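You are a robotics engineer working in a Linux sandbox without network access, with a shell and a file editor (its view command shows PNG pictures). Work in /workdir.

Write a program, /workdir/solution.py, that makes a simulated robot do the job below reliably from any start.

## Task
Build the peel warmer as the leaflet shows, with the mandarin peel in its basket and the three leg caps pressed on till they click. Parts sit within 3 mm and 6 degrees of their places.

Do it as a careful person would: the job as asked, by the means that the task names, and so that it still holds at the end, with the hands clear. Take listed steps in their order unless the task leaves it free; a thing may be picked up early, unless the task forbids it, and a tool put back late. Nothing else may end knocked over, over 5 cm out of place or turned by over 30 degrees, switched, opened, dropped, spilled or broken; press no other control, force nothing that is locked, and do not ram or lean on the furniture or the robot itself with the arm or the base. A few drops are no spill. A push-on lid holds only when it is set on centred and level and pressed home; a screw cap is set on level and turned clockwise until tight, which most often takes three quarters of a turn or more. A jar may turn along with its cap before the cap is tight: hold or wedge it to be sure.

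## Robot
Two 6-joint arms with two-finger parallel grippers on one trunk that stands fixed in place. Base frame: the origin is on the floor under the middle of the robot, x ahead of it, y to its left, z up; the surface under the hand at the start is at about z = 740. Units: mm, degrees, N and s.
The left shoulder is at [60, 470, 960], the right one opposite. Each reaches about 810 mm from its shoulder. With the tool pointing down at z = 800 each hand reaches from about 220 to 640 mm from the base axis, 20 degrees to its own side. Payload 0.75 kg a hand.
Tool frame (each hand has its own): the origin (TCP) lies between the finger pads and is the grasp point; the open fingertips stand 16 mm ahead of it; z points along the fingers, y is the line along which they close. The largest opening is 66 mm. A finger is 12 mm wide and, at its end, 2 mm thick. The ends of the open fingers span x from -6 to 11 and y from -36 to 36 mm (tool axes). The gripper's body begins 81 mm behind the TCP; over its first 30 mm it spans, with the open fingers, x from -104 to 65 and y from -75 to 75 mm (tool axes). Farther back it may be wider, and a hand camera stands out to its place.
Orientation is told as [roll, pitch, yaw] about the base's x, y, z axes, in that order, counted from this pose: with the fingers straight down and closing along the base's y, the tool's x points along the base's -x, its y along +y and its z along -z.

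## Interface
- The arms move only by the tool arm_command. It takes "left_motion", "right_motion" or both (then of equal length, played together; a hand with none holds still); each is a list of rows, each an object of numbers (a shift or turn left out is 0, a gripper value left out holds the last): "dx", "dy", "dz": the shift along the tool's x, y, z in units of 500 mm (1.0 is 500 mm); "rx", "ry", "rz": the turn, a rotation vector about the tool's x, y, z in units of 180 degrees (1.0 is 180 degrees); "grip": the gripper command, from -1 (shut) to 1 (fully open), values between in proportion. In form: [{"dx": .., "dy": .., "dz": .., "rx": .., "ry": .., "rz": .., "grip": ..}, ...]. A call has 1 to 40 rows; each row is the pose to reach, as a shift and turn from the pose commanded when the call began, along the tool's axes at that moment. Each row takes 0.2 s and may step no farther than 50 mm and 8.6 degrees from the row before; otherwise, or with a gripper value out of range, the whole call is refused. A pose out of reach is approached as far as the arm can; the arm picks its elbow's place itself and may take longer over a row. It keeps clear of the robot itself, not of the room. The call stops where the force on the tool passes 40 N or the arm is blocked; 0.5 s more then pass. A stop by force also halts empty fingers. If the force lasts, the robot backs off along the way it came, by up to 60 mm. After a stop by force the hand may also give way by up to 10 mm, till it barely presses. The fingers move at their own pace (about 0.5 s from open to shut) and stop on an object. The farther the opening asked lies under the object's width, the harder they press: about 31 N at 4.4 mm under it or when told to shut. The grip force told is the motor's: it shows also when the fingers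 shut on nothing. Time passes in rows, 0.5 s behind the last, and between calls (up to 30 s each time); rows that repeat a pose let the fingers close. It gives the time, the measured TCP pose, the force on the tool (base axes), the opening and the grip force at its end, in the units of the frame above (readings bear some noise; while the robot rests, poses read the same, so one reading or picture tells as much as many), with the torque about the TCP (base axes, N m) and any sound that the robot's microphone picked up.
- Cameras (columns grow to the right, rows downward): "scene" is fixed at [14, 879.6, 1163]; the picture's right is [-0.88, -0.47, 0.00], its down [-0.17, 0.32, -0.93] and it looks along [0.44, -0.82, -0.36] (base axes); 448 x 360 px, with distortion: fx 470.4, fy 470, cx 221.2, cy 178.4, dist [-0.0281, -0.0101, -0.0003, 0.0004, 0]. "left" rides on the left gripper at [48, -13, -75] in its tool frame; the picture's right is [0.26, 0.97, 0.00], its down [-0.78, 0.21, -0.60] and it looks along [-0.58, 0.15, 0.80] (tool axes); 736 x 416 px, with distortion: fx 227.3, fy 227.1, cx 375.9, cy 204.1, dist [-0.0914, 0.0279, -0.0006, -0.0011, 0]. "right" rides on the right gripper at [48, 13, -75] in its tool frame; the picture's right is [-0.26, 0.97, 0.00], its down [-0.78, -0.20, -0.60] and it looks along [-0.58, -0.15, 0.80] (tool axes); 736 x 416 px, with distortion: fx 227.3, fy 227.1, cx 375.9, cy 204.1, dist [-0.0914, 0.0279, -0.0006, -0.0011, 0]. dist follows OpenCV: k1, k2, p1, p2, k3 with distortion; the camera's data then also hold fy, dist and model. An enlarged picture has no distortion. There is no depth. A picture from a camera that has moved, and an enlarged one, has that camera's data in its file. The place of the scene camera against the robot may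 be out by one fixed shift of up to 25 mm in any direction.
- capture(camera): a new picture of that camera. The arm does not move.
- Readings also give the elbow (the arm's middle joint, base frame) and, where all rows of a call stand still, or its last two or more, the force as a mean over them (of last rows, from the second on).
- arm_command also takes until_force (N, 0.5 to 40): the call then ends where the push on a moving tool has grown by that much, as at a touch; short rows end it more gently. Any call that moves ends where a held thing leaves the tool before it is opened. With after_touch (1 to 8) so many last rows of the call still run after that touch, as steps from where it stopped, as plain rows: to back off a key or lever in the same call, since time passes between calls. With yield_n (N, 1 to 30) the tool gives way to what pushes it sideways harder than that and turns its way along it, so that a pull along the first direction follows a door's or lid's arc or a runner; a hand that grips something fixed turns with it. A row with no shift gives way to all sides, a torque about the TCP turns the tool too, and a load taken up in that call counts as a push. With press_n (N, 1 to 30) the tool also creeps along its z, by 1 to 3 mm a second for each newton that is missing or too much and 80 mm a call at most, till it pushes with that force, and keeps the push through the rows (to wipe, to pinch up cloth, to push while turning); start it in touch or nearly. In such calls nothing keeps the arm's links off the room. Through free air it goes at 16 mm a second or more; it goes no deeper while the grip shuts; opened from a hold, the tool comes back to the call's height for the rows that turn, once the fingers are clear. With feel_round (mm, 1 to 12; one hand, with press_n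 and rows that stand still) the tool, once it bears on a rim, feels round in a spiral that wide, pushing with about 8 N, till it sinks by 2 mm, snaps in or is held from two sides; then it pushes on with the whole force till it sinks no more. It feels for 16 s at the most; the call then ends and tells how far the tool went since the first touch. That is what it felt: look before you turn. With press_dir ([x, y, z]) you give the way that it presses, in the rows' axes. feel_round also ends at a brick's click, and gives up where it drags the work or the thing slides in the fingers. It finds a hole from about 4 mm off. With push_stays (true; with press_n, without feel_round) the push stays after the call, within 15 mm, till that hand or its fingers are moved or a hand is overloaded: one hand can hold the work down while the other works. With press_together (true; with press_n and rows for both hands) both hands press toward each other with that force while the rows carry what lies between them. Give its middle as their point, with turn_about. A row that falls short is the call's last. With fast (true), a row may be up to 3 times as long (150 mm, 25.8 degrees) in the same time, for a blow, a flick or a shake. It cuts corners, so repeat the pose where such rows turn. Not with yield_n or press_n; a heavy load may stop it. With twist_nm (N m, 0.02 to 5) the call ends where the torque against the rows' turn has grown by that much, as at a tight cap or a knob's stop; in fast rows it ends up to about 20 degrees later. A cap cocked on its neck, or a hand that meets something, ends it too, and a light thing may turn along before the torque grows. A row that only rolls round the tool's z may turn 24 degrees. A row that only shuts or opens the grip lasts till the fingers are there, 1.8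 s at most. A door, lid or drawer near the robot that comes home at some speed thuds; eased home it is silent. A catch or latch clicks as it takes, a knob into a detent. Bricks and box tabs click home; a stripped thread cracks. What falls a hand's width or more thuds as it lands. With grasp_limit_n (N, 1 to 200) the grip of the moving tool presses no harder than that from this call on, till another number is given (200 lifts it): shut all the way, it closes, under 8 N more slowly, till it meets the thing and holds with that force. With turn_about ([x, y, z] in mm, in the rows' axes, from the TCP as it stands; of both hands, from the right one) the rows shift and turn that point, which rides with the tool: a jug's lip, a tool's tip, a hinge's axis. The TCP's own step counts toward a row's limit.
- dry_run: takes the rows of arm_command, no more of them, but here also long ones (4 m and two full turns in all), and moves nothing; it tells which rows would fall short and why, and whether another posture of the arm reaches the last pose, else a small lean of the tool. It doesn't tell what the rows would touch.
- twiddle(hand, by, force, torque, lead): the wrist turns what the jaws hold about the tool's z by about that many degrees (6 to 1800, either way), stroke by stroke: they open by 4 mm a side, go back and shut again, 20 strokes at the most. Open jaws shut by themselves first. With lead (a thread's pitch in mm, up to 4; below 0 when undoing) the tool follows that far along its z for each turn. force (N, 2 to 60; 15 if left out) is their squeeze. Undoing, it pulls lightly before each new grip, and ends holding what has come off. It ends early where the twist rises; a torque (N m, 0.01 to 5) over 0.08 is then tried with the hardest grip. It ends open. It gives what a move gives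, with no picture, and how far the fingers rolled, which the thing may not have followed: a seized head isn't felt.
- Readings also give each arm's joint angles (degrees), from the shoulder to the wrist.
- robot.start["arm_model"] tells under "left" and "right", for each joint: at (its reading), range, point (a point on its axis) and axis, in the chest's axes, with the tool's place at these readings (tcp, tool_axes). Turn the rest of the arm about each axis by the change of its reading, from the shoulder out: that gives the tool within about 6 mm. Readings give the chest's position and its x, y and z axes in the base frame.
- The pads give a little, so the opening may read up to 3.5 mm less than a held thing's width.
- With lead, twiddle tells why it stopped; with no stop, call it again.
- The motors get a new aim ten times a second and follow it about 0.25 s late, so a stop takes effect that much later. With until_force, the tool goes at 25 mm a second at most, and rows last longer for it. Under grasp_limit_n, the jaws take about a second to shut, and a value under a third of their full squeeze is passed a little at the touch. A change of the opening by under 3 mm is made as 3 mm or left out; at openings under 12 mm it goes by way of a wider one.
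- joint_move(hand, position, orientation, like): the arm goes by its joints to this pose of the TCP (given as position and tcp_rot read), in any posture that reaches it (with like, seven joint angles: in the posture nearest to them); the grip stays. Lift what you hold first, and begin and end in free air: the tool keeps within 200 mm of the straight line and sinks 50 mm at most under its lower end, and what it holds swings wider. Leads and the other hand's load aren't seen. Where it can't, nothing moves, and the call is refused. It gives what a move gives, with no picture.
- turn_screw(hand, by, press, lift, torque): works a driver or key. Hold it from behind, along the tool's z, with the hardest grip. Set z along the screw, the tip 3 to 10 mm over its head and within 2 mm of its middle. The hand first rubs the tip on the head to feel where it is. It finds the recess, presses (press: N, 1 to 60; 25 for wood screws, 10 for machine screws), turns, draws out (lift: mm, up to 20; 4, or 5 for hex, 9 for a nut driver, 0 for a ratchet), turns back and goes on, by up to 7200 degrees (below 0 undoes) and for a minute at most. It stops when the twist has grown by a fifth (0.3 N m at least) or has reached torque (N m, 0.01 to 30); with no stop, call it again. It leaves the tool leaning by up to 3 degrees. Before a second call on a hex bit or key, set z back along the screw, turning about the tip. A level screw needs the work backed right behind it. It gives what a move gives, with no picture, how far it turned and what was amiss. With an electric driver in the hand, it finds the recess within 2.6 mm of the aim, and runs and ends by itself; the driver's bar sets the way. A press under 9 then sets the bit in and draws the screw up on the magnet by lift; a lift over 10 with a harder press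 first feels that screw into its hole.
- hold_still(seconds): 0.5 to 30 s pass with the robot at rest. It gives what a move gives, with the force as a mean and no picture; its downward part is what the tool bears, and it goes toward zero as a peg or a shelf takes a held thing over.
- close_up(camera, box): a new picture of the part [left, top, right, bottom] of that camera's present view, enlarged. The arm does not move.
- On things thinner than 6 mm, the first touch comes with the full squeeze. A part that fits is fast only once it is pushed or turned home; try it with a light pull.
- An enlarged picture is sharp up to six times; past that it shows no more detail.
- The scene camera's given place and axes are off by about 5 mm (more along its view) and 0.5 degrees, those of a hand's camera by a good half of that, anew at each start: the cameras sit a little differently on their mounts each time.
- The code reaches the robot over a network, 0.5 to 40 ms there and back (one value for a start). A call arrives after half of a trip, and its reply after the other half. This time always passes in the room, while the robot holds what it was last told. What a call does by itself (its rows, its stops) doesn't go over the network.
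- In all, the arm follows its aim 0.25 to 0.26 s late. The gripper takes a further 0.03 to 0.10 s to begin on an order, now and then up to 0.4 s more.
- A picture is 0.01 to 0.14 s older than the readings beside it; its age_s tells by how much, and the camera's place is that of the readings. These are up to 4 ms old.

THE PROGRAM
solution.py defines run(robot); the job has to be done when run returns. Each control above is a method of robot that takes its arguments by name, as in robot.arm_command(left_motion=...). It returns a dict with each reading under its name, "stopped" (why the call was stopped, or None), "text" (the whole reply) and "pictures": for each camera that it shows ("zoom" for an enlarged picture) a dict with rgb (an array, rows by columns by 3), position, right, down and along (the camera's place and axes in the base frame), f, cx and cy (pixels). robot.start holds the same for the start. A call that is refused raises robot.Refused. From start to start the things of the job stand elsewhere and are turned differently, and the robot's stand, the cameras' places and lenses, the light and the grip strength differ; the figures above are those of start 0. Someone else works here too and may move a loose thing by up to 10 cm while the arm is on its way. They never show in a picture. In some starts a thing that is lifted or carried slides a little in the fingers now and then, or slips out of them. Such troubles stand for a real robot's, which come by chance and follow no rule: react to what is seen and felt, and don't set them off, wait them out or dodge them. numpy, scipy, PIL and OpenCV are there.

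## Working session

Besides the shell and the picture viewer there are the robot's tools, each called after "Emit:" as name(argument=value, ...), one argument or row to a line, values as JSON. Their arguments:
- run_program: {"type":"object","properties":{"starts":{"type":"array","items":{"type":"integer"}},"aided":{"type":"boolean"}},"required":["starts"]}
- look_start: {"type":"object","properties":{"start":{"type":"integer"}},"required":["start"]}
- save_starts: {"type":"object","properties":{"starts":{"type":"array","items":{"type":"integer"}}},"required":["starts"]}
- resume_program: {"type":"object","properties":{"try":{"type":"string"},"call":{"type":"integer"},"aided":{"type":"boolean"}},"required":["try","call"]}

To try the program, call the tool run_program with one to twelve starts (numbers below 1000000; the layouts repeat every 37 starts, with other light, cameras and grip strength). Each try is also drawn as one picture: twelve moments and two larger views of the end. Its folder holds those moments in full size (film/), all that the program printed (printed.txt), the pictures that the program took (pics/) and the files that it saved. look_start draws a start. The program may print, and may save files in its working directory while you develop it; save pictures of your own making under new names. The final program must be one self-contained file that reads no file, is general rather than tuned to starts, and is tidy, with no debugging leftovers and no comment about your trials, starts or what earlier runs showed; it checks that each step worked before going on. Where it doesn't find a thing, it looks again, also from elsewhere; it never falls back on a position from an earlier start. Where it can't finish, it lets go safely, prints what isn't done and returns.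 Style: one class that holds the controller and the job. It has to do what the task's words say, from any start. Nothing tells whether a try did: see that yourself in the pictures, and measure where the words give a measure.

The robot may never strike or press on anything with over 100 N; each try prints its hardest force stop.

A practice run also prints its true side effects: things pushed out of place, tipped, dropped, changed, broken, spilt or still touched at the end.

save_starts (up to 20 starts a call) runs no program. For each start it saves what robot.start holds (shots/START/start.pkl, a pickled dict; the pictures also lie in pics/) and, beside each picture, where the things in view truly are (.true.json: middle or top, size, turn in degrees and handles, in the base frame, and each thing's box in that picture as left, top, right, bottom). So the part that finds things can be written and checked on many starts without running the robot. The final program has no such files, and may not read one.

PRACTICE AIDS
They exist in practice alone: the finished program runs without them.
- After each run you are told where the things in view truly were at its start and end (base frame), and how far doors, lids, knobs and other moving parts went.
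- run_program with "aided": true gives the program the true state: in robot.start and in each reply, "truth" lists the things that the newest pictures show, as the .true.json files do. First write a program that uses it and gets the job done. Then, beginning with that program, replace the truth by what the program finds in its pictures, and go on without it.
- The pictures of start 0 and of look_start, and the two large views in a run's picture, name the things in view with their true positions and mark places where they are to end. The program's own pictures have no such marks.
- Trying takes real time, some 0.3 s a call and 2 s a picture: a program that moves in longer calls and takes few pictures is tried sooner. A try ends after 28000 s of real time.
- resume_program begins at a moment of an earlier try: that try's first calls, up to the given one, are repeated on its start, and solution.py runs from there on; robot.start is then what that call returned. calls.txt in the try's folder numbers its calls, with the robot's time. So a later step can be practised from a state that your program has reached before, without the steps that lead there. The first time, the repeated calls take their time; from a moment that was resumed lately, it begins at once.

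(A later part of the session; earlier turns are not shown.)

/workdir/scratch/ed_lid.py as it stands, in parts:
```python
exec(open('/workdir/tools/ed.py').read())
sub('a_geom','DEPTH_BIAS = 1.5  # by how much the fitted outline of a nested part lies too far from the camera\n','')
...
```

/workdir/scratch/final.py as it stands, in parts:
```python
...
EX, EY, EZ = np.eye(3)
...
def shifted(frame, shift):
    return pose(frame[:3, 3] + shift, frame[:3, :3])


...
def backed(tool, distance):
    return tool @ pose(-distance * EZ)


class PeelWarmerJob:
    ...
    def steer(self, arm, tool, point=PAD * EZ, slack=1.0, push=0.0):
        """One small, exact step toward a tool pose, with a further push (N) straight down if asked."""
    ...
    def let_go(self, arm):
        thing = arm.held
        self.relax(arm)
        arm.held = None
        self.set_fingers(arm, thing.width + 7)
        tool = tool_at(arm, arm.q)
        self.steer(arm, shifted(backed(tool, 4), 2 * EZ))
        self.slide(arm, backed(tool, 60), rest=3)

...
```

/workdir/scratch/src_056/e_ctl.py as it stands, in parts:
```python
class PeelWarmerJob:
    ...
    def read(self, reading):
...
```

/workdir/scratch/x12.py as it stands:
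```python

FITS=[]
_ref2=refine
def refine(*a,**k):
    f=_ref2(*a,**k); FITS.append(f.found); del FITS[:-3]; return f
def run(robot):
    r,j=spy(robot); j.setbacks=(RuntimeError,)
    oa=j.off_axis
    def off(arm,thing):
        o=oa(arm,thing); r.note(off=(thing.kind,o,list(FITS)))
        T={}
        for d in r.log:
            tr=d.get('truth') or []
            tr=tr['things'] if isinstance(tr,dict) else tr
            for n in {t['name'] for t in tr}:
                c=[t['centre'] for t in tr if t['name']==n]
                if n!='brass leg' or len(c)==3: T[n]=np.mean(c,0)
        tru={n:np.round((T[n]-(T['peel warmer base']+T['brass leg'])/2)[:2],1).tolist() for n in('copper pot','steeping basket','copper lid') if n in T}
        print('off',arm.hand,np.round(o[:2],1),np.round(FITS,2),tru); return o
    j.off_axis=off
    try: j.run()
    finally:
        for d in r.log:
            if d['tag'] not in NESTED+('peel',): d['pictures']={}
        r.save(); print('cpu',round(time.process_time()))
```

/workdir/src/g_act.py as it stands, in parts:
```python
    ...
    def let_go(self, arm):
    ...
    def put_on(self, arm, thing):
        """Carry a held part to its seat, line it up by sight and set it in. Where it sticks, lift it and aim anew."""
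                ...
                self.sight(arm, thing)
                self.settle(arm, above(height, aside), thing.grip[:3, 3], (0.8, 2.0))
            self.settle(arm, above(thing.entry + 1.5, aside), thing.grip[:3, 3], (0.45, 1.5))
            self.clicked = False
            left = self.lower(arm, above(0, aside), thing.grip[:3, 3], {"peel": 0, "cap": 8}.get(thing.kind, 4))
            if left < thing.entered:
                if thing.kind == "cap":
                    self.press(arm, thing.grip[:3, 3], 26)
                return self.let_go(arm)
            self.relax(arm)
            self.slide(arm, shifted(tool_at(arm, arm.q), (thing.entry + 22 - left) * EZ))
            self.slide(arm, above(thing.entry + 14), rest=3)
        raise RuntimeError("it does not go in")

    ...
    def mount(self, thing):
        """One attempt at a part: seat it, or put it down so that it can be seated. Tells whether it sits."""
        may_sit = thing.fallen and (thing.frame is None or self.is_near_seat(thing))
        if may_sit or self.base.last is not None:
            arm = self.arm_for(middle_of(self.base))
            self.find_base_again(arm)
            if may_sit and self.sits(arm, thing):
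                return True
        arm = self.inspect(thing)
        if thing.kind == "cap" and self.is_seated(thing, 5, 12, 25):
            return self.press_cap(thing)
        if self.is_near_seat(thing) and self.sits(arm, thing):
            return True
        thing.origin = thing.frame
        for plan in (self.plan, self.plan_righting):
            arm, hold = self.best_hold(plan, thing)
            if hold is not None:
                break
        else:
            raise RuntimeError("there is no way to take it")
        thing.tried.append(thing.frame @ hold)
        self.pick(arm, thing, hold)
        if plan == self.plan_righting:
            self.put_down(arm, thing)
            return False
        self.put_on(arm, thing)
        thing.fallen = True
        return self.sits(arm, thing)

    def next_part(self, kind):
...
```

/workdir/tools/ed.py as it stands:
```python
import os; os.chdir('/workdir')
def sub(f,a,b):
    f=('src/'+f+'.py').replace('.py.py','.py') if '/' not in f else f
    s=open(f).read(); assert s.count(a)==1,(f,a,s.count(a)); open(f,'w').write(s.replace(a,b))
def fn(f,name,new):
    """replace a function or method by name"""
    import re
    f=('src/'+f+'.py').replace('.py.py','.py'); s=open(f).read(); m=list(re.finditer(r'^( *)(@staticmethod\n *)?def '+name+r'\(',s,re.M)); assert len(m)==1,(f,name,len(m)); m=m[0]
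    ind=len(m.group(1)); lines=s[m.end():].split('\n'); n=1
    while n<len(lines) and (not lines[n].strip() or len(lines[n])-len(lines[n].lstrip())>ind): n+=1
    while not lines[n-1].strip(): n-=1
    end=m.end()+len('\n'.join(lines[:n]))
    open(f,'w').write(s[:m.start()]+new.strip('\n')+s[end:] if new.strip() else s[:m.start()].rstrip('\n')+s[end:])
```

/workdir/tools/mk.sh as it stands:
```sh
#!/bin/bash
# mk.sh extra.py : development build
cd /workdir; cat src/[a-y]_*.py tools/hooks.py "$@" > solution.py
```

View /workdir/scratch/o.png

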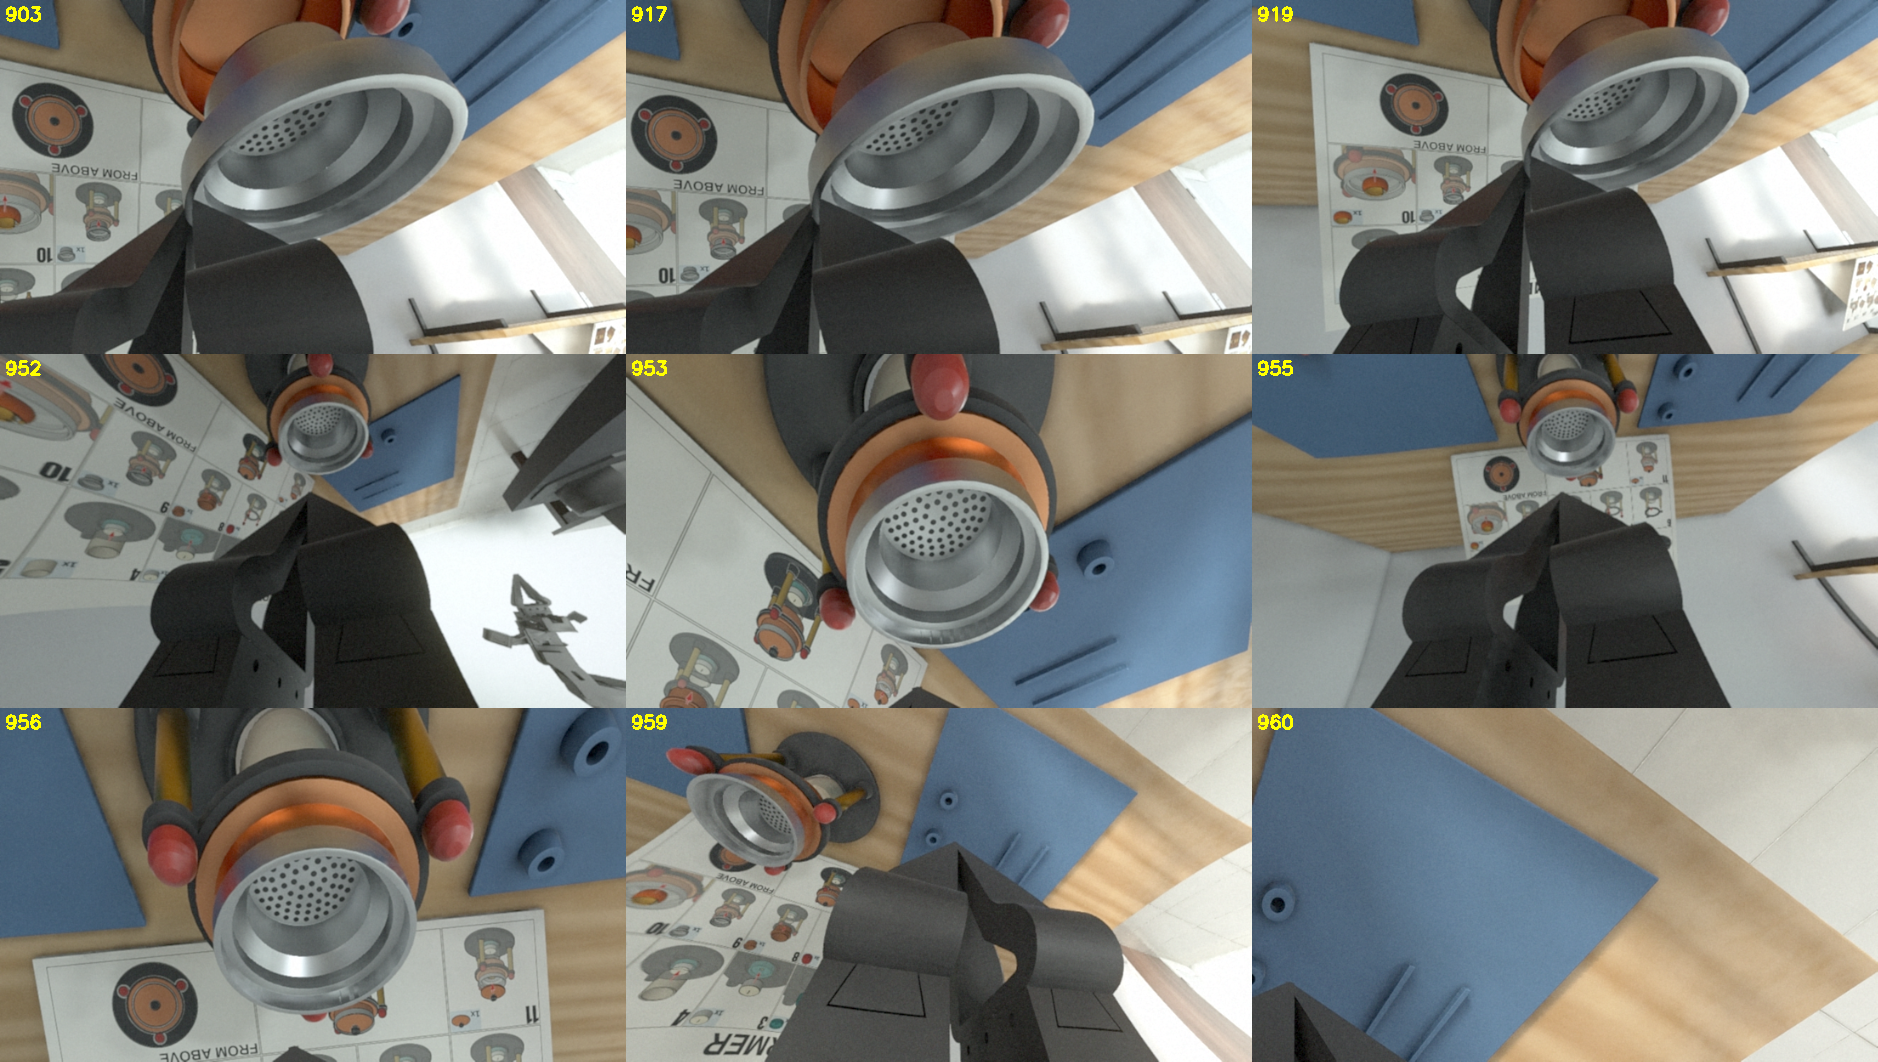

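```bash
cd /workdir && python3 - <<'EOF'
exec(open('/workdir/tools/ed.py').read())
sub('g_act','''        self.put_on(arm, thing)
        thing.fallen = True
''','''        self.put_on(arm, thing)
''')
sub('g_act','''                return self.let_go(arm)
''','''                thing.fallen = True
                return self.let_go(arm)
''')
EOF
cat > solution.py <<'EOF'
import numpy as np, cv2
def run(robot):
    print({k:v for k,v in robot.start.items() if k.startswith('right') or k in('time','stopped','heard')})
    for c in('right','scene'):
        cv2.imwrite(f'v_{c}.png',robot.capture(camera=c)['pictures'][c]['rgb'][...,::-1])
    for k in range(1,7):
        r=robot.arm_command(right_motion=[dict(dz=-0.024)])
        print(k,r['right_position'],r['right_ft_force'],r['right_gripper_width'],r['right_joint angles'],r['stopped'])
EOF
sed -n 85,145p src/d_kin.py; sed -n 1,84p src/d_kin.py
```

```text
def camera_mount(arm, trim):
    return arm.mount @ pose(trim[10:13], turn(np.radians(trim[13:16])))


def camera_at(arm, q, trim):
    return forward(arm, q + joint_errors(arm, q, trim)) @ camera_mount(arm, trim)


def tool_at(arm, q):
    """Where the fingers truly are at these readings."""
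    return camera_at(arm, q, arm.trim) @ inverse(arm.eye)


def joints_for(arm, tool):
    """The readings at which the fingers truly have this pose."""
    links = solve_joints(arm, tool @ arm.eye @ inverse(camera_mount(arm, arm.trim)))
    return links - joint_errors(arm, links - np.radians(arm.trim[:6]), arm.trim)


def strain(q):
    """How awkward a posture is; infinite past the joints' ends. An elbow that swings out behind may meet a wall."""
    if (q < JOINT_LOW).any() or (q > JOINT_HIGH).any():
        return np.inf
    _, _, elbow, roll, pitch, spin = np.abs(np.degrees(q))
    swing = -np.sin(q[1]) * abs(np.sin(q[0]))
    return (max(0, 45 - elbow) / 12) ** 2 + (max(0, 30 - pitch) / 8) ** 2 + (max(0, elbow - 125) / 12) ** 2 \
        + (roll / 90) ** 2 + (max(0, spin - 120) / 25) ** 2 + (max(0, pitch - 105) / 8) ** 2 \
        + (max(0, swing - 0.22) / 0.025) ** 2


def novelty(q, others):
    """How much a posture differs from the most like of some others."""
    return min(np.linalg.norm(np.degrees(q - other) * [2, 2, 1, 1, 1, 0.4]) for other in others) / 10


def fine_step(arm, tool, point, slack=1.0):
    """The joints' step toward a tool pose, judged at a point of the tool. A joint that would have to turn back
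    through its play stays still if the others can make up for it. Slack is how little the height matters."""
    now = tool_at(arm, arm.q)
    weights = np.array([1, 1, 1 / slack, 55, 55, 55])
    error = weights * np.r_[apply(tool, point) - apply(now, point), twist_to(now, tool)[3:]]
    rows = weights[:, None] * jacobian(arm, arm.q, apply(now, point))
    best = (np.inf, None)
    for free in product((True, False), repeat=5):
        free, step = np.array(free + (True,)), np.zeros(6)
        step[free] = np.linalg.lstsq(rows[:, free], error, rcond=1e-3)[0]
        cost = ((rows @ step - error) ** 2).sum() + (np.where(step < 0, *REVERSAL_ERROR)[step * arm.way < 0] ** 2).sum()
        best = min(best, (cost, step), key=lambda option: option[0])
    return best[1]


def grasp(kind, lean, side, azimuth, lying=False):
    """The tool's pose in a part's frame: across the part, or on its wall at one side."""
    radius, height = PARTS[kind].hold
    if lying and kind != "leg" and not radius:
        height = min(height, 0.4 * SHAPES[kind].height)
    return pose(rotation=about_z(azimuth)) @ pose([0, side * radius, height], leaning(0, lean)) @ pose(-PAD * EZ)


def backed(tool, distance):
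    return tool @ pose(-distance * EZ)


# ---- The arms

HANDS = ("left", "right")
CAMERA_PLACES = {"left": (48.25, -12.8, -74.6), "right": (48.25, 12.8, -74.6)}
PAD = 11.0  # how far ahead of the TCP the pads hold a part
PLATFORM_EDGE = (140, 0, -125)  # from the shoulder
TOOL_DOWN = np.diag([-1.0, 1.0, -1.0])
JOINT_LOW = np.radians([-150, -60, 8, -168, 8, -168])
JOINT_HIGH = np.radians([150, 78, 150, 168, 120, 168])
STIFFNESS = 1000 * np.degrees([3.0, 4.5, 4.0, 2.0, 2.0, 2.0])  # N mm a radian
# How far the tool may miss when a joint turns back through its play, backward and forward.
REVERSAL_ERROR = np.array([[0.4, 1.6, 1.3, 0.25, 0.25, 0.0], [0.4, 0.0, 1.3, 0.25, 0.25, 0.0]])
# An arm's trim holds its joints' offsets and sags and its camera's shift and turn.
TRIM_SPREAD = np.r_[[3.0] * 6, 0.1, 0.15, 0.4, 0.4, [3.5] * 3, [0.4] * 3]
SIGHTING_SPREAD = np.r_[[0.3] * 3, np.radians([0.12] * 3)]


def leaning(azimuth, lean):
    """Tool axes with the fingers leaning toward an azimuth, the camera behind them."""
    return about_z(azimuth) @ about_y(-np.radians(lean)) @ TOOL_DOWN


def bearing(arm, point):
    return np.degrees(np.arctan2(point[1] - arm.shoulder[1], point[0] - arm.shoulder[0]))


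def chain(arm, q):
    """The tool's pose at some joint angles, with each joint's axis and a point on it."""
    waist = turn(EZ * q[0])
    upper, fore = waist @ about_y(q[1]), waist @ about_y(q[1] + q[2])
    rolled = fore @ turn(EZ * q[3])
    hand = rolled @ about_y(q[4]) @ turn(EZ * q[5])
    elbow = arm.shoulder + arm.links[0] * upper[:, 2]
    wrist = elbow + arm.links[1] * fore[:, 2]
    axes = np.array([EZ, waist[:, 1], waist[:, 1], fore[:, 2], rolled[:, 1], hand[:, 2]])
    points = np.array([arm.shoulder, arm.shoulder, elbow, wrist, wrist, wrist])
    return pose(wrist + arm.links[2] * hand[:, 2], hand), axes, points


def forward(arm, q):
    return chain(arm, q)[0]


def jacobian(arm, q, point):
    """The twist of the hand about a point, for each joint's turn."""
    _, axes, points = chain(arm, q)
    return np.vstack([np.cross(axes, point - points).T, axes.T])


def solve_joints(arm, frame):
    """Joint angles for a tool pose, with the elbow up and the wrist bent down."""
    upper, fore, tool = arm.links
    x, y, z = frame[:3, 3] - tool * frame[:3, 2] - arm.shoulder
    bend = np.arccos(np.clip((x * x + y * y + z * z - upper ** 2 - fore ** 2) / (2 * upper * fore), -1, 1))
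    waist = np.arctan2(y, x)
    shoulder = np.arctan2(np.hypot(x, y), z) - np.arctan2(fore * np.sin(bend), upper + fore * np.cos(bend))
    rest = (turn(EZ * waist) @ about_y(shoulder + bend)).T @ frame[:3, :3]
    return np.array([waist, shoulder, bend, np.arctan2(rest[1, 2], rest[0, 2]),
                     np.arccos(np.clip(rest[2, 2], -1, 1)), np.arctan2(rest[2, 1], -rest[2, 0])])


def weight_torques(arm, q):
    """About how hard (N m) the links' weight turns each joint."""
    tool, axes, points = chain(arm, q)
    centres = np.array([(points[1] + points[2]) / 2, (points[2] + points[3]) / 2, tool[:3, 3] - 110 * tool[:3, 2]])
    carried = np.array([[1, 1, 1], [0, 1, 1], [0, 0, 1], [0, 0, 1]])
    levers = carried @ centres - carried.sum(axis=1)[:, None] * points[1:5]
    return np.r_[0, 0.009 * (axes[1:5, 1] * levers[:, 0] - axes[1:5, 0] * levers[:, 1]), 0]


def joint_errors(arm, q, trim):
    """How far the links stand from the motors' readings: an offset, and a sag under their weight."""
    return np.radians(trim[:6] + np.r_[0, trim[6:10], 0] * weight_torques(arm, q))


def lag(arm, q):
    """How far friction and weight keep the aims from the joints, going backward and going forward."""
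    load = weight_torques(arm, q)[1]
    return np.radians([[-0.07, -0.19 - 0.21 * load, -0.95, -0.16, -0.2, -0.17],
                       [0.07, 0.05 - 0.05 * load, -0.05, 0.16, 0.2, 0.17]])
```

Emit:
resume_program(
  try="057_start91",
  call=886,
)

```text
start 91: the program ran to its end; ended at 1070 s after 8 calls; force stops 0; side effects: warmer basket is still touched; picture: runs/058_start91/film.png
truly, at the start (base frame, mm): peel warmer base middle [535.0, -35.0, 755.0], turned -90.0 degrees; tealight holder middle [331.0, 197.0, 752.0], turned -4.0 degrees; tealight middle [423.0, 212.0, 756.0], turned -69.0 degrees; glass chimney middle [353.0, 367.0, 774.0], turned 69.0 degrees; brass leg middle [467.0, 137.0, 807.0], turned -88.0 degrees; brass leg middle [532.0, 140.0, 807.0], turned -88.0 degrees; brass leg middle [597.0, 142.0, 807.0], turned -88.0 degrees; pot ring middle [536.0, 300.0, 759.0], turned -88.0 degrees; copper pot middle [561.0, -209.0, 776.0], turned -91.0 degrees; steeping basket middle [576.0, -400.0, 772.0], turned -146.0 degrees; mandarin peel middle [479.0, -296.0, 758.0], turned -1.0 degrees; copper lid middle [356.0, -207.0, 764.0], turned -63.0 degrees; leg cap middle [485.0, -205.0, 757.0], turned 133.0 degrees; leg cap middle [321.0, -369.0, 749.0], turned -83.0 degrees; leg cap middle [485.0, -394.0, 757.0], turned 153.0 degrees; peel warmer parts board middle [483.0, 253.0, 753.0], turned -88.0 degrees
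truly, at the end (base frame, mm): peel warmer base middle [535.0, -35.0, 755.0], turned -90.0 degrees; tealight holder middle [535.0, -34.0, 758.0], turned 114.0 degrees; tealight middle [534.0, -34.0, 767.0], turned -9.0 degrees; glass chimney middle [534.0, -34.0, 778.0], turned 115.0 degrees; brass leg middle [597.0, -35.0, 812.0], turned -88.0 degrees; brass leg middle [504.0, -89.0, 812.0], turned -163.0 degrees; brass leg middle [504.0, 19.0, 811.0], turned -98.0 degrees; pot ring middle [530.0, -43.0, 856.0], turned 150.0 degrees; copper pot middle [535.0, -35.0, 850.0], turned -103.0 degrees; steeping basket middle [510.0, -54.0, 914.0], turned -26.0 degrees; mandarin peel middle [479.0, -296.0, 758.0], turned -1.0 degrees; copper lid middle [356.0, -207.0, 764.0], turned -63.0 degrees; leg cap middle [504.0, 19.0, 869.0], turned -165.0 degrees; leg cap middle [504.0, -89.0, 869.0], turned 136.0 degrees; leg cap middle [598.0, -35.0, 869.0], turned -135.0 degrees; peel warmer leaflet middle [750.0, -35.0, 873.0], turned -90.0 degrees
{'stopped': None, 'time': 1065.8, 'right_position': [557.3, -76.1, 899.0], 'right_tcp_rot': [0.2, -29.8, 31.9], 'right_ft_force': [6.3, 3.8, 4.5], 'right_torque': [-0.11, 0.17, 0.02], 'right_gripper_width': 1.2, 'right_gripper_force': 31.4, 'right_joint angles': [39.5, 41.9, 0.0, 61.9, -4.9, 46.8, 9.9], 'right_elbow': [249.0, -314.0, 1144.0], "right joints allow a turn about the tool's z of": [160.0, -180.0]}
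1 [552.4, -78.8, 899.4] [14.2, 12.6, -1.1] 1.2 [39.6, 40.9, 0.0, 63.4, -4.9, 46.8, 10.5] None
2 [547.0, -81.0, 904.0] [15.4, 14.2, -4.5] 1.4 [39.8, 39.4, 0.0, 65.1, -4.9, 46.7, 11.2] None
3 [542.0, -84.7, 915.9] [11.7, 11.0, -2.4] 1.2 [39.8, 37.3, 0.0, 66.5, -4.9, 47.4, 11.1] None
4 [537.7, -87.5, 927.2] [13.2, 11.4, -2.2] 1.3 [39.9, 35.6, 0.0, 67.4, -4.9, 48.2, 11.1] None
5 [532.6, -90.8, 938.0] [9.5, 7.9, 0.6] 1.2 [40.0, 33.9, 0.0, 68.2, -5.0, 49.3, 10.6] None
6 [526.8, -96.1, 945.7] [10.8, 7.7, -1.0] 1.2 [40.0, 32.1, 0.0, 69.7, -5.0, 50.1, 10.4] None
```

```bash
cd /workdir && cat > solution.py <<'EOF'
import numpy as np, cv2
def run(robot):
    print({k:v for k,v in robot.start.items() if k.startswith('right') or k in('time','stopped','heard')})
    for c in('right','scene'):
        cv2.imwrite(f'v_{c}.png',robot.capture(camera=c)['pictures'][c]['rgb'][...,::-1])
EOF
sed -n 884,892p runs/057_start91/calls.txt
```

```text
884 1063.6 s arm_command
885 1064.9 s arm_command
886 1065.8 s arm_command
887 1068.0 s arm_command
888 1069.1 s arm_command
889 1071.3 s arm_command
890 1073.0 s arm_command
891 1073.7 s joint_move
892 1076.3 s arm_command
```

Emit:
resume_program(
  try="057_start91",
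  call=887,
)

```text
start 91: the program ran to its end; ended at 1068 s after 2 calls; force stops 0; side effects: none; picture: runs/059_start91/film.png
truly, at the start (base frame, mm): peel warmer base middle [535.0, -35.0, 755.0], turned -90.0 degrees; tealight holder middle [331.0, 197.0, 752.0], turned -4.0 degrees; tealight middle [423.0, 212.0, 756.0], turned -69.0 degrees; glass chimney middle [353.0, 367.0, 774.0], turned 69.0 degrees; brass leg middle [467.0, 137.0, 807.0], turned -88.0 degrees; brass leg middle [532.0, 140.0, 807.0], turned -88.0 degrees; brass leg middle [597.0, 142.0, 807.0], turned -88.0 degrees; pot ring middle [536.0, 300.0, 759.0], turned -88.0 degrees; copper pot middle [561.0, -209.0, 776.0], turned -91.0 degrees; steeping basket middle [576.0, -400.0, 772.0], turned -146.0 degrees; mandarin peel middle [479.0, -296.0, 758.0], turned -1.0 degrees; copper lid middle [356.0, -207.0, 764.0], turned -63.0 degrees; leg cap middle [485.0, -205.0, 757.0], turned 133.0 degrees; leg cap middle [321.0, -369.0, 749.0], turned -83.0 degrees; leg cap middle [485.0, -394.0, 757.0], turned 153.0 degrees; peel warmer parts board middle [483.0, 253.0, 753.0], turned -88.0 degrees
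truly, at the end (base frame, mm): peel warmer base middle [535.0, -35.0, 755.0], turned -90.0 degrees; tealight holder middle [535.0, -34.0, 758.0], turned 114.0 degrees; tealight middle [534.0, -34.0, 767.0], turned -9.0 degrees; glass chimney middle [534.0, -34.0, 778.0], turned 115.0 degrees; brass leg middle [597.0, -35.0, 812.0], turned -87.0 degrees; brass leg middle [504.0, -89.0, 812.0], turned -163.0 degrees; brass leg middle [504.0, 19.0, 811.0], turned -98.0 degrees; pot ring middle [530.0, -43.0, 856.0], turned 151.0 degrees; copper pot middle [535.0, -36.0, 850.0], turned -104.0 degrees; steeping basket middle [536.0, -35.0, 867.0], turned -25.0 degrees; mandarin peel middle [479.0, -296.0, 758.0], turned -1.0 degrees; copper lid middle [356.0, -207.0, 764.0], turned -63.0 degrees; leg cap middle [504.0, 19.0, 869.0], turned -165.0 degrees; leg cap middle [504.0, -89.0, 869.0], turned 136.0 degrees; leg cap middle [597.0, -35.0, 869.0], turned -135.0 degrees; peel warmer leaflet middle [750.0, -35.0, 873.0], turned -90.0 degrees
{'stopped': None, 'time': 1068.0, 'right_position': [557.2, -76.3, 899.2], 'right_tcp_rot': [0.1, -29.7, 32.0], 'right_ft_force': [-3.8, -3.4, -1.1], 'right_mean force': [-4.34, -3.98, -0.92], 'right_torque': [0.2, -0.14, 0.01], 'right_gripper_width': 10.2, 'right_gripper_force': 0.1, 'right_joint angles': [39.5, 41.9, 0.0, 61.8, -4.9, 46.9, 9.9], 'right_elbow': [249.0, -314.0, 1144.0], "right joints allow a turn about the tool's z of": [160.0, -180.0]}
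```

Emit:
resume_program(
  try="057_start91",
  call=888,
)

```text
start 91: the program ran to its end; ended at 1069 s after 2 calls; force stops 1, the hardest at 40 N; side effects: none; picture: runs/060_start91/film.png
truly, at the start (base frame, mm): peel warmer base middle [535.0, -35.0, 755.0], turned -90.0 degrees; tealight holder middle [331.0, 197.0, 752.0], turned -4.0 degrees; tealight middle [423.0, 212.0, 756.0], turned -69.0 degrees; glass chimney middle [353.0, 367.0, 774.0], turned 69.0 degrees; brass leg middle [467.0, 137.0, 807.0], turned -88.0 degrees; brass leg middle [532.0, 140.0, 807.0], turned -88.0 degrees; brass leg middle [597.0, 142.0, 807.0], turned -88.0 degrees; pot ring middle [536.0, 300.0, 759.0], turned -88.0 degrees; copper pot middle [561.0, -209.0, 776.0], turned -91.0 degrees; steeping basket middle [576.0, -400.0, 772.0], turned -146.0 degrees; mandarin peel middle [479.0, -296.0, 758.0], turned -1.0 degrees; copper lid middle [356.0, -207.0, 764.0], turned -63.0 degrees; leg cap middle [485.0, -205.0, 757.0], turned 133.0 degrees; leg cap middle [321.0, -369.0, 749.0], turned -83.0 degrees; leg cap middle [485.0, -394.0, 757.0], turned 153.0 degrees; peel warmer parts board middle [483.0, 253.0, 753.0], turned -88.0 degrees
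truly, at the end (base frame, mm): peel warmer base middle [535.0, -35.0, 755.0], turned -90.0 degrees; tealight holder middle [535.0, -34.0, 758.0], turned 114.0 degrees; tealight middle [534.0, -34.0, 767.0], turned -9.0 degrees; glass chimney middle [534.0, -34.0, 778.0], turned 115.0 degrees; brass leg middle [597.0, -35.0, 812.0], turned -87.0 degrees; brass leg middle [504.0, -89.0, 812.0], turned -163.0 degrees; brass leg middle [504.0, 19.0, 812.0], turned -98.0 degrees; pot ring middle [530.0, -43.0, 856.0], turned 150.0 degrees; copper pot middle [534.0, -36.0, 850.0], turned -104.0 degrees; steeping basket middle [533.0, -37.0, 867.0], turned -12.0 degrees; mandarin peel middle [479.0, -296.0, 758.0], turned -1.0 degrees; copper lid middle [356.0, -207.0, 764.0], turned -63.0 degrees; leg cap middle [504.0, 19.0, 869.0], turned -165.0 degrees; leg cap middle [504.0, -89.0, 869.0], turned 136.0 degrees; leg cap middle [596.0, -36.0, 869.0], turned -135.0 degrees; peel warmer leaflet middle [750.0, -35.0, 873.0], turned -90.0 degrees
{'stopped': 'stopped in row 4 (right hand): the force on the tool passed its limit at 40 N (the readings are from after the stop); the commanded pose is now the measured one', 'time': 1069.1, 'right_position': [556.0, -76.9, 900.8], 'right_tcp_rot': [0.4, -30.0, 31.7], 'right_ft_force': [-3.2, -3.8, 0.0], 'right_torque': [-0.05, 0.02, -0.01], 'right_gripper_width': 10.2, 'right_gripper_force': 0.1, 'right_joint angles': [39.5, 41.3, 0.0, 62.7, -4.8, 46.4, 10.1], 'right_elbow': [247.0, -316.0, 1146.0], "right joints allow a turn about the tool's z of": [160.0, -180.0]}
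```

```bash
cd /workdir && python3 - <<'EOF'
exec(open('/workdir/tools/ed.py').read())
sub('g_act','        self.steer(arm, shifted(backed(tool, 4), 2 * EZ))\n','        self.steer(arm, shifted(tool, 5 * EZ))\n')
EOF
diff -r scratch/src_056 src; python3 tools/final.py scratch/solution_061.py && bash tools/mk.sh scratch/x12.py && python3 -c "import ast;ast.parse(open('/workdir/solution.py').read())"
```

```text
diff -r scratch/src_056/b_vis.py src/b_vis.py
216a217,226
> def level_shift(view, solid, frame, others=()):
>     """How far a solid lies beside a pose at the right height, by the line of sight to its top."""
>     fit = refine(view, solid, frame, (2, 2), others, (14,) + BLUR)
>     if fit.found < 0.75 * FOUND:
>         raise RuntimeError("it is not seen well from above")
>     top, place = (apply(at, solid.height * EZ) for at in (fit.frame, frame))
>     sight = top - view.frame[:3, 3]
>     return top - place - sight * (top - place)[2] / sight[2]
> 
> 
diff -r scratch/src_056/c_shapes.py src/c_shapes.py
6a7
> KNOB = [(5.8, 14.6), (5.8, 20), (7.9, 20), (10, 22), (10, 30.9, .5), (8, 33, .5), (0, 33)]
30,31c31,32
<     "lid": shape((AXIS, [(0, 0), (38.7, 0), (39.6, 1.1), (39.6, 5.7, 1), (26.2, 11.8, .4), (5.8, 14.6), (5.8, 20),
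<                          (7.9, 20), (10, 22), (10, 30.9, .5), (8, 33, .5), (0, 33)])),
---
>     "lid": shape((AXIS, [(0, 0), (38.7, 0), (39.6, 1.1), (39.6, 5.7, 1), (26.2, 11.8, .4), *KNOB])),
>     "knob": shape((AXIS, [(0, 14.6), *KNOB])),
diff -r scratch/src_056/g_act.py src/g_act.py
209c209
<         self.steer(arm, shifted(backed(tool, 4), 2 * EZ))
---
>         self.steer(arm, shifted(tool, 5 * EZ))
242a243
>                 thing.fallen = True
315a317,318
>         if tripod.found < 0.75 * FOUND:
>             raise RuntimeError("the base is not seen well from above")
317,326c320,324
<         lid.frame, shifts = self.seat(lid), []
<         for thing in (self.carrier(lid), lid):
<             fit = refine(view, thing.solid, thing.frame, (2, 2), self.others(thing), (14,) + BLUR)
<             if min(tripod.found, fit.found) < 0.75 * FOUND:
<                 raise RuntimeError("it is not seen well from above")
<             top, place = (apply(frame, thing.solid.height * EZ) for frame in (fit.frame, thing.frame))
<             sight = top - view.frame[:3, 3]
<             shifts.append(top - place - sight * (top - place)[2] / sight[2])
<         lid.frame = shifted(lid.frame, shifts[1])
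<         return np.mean(shifts, axis=0)
---
>         basket, lid.frame = self.carrier(lid), self.seat(lid)
>         aside = level_shift(view, basket.solid, basket.frame, self.others(basket))
>         play = level_shift(view, SHAPES["knob"], shifted(lid.frame, aside))
>         lid.frame = shifted(lid.frame, aside + play)
>         return aside + play / 2
387d384
<         thing.fallen = True
1953 lines
```

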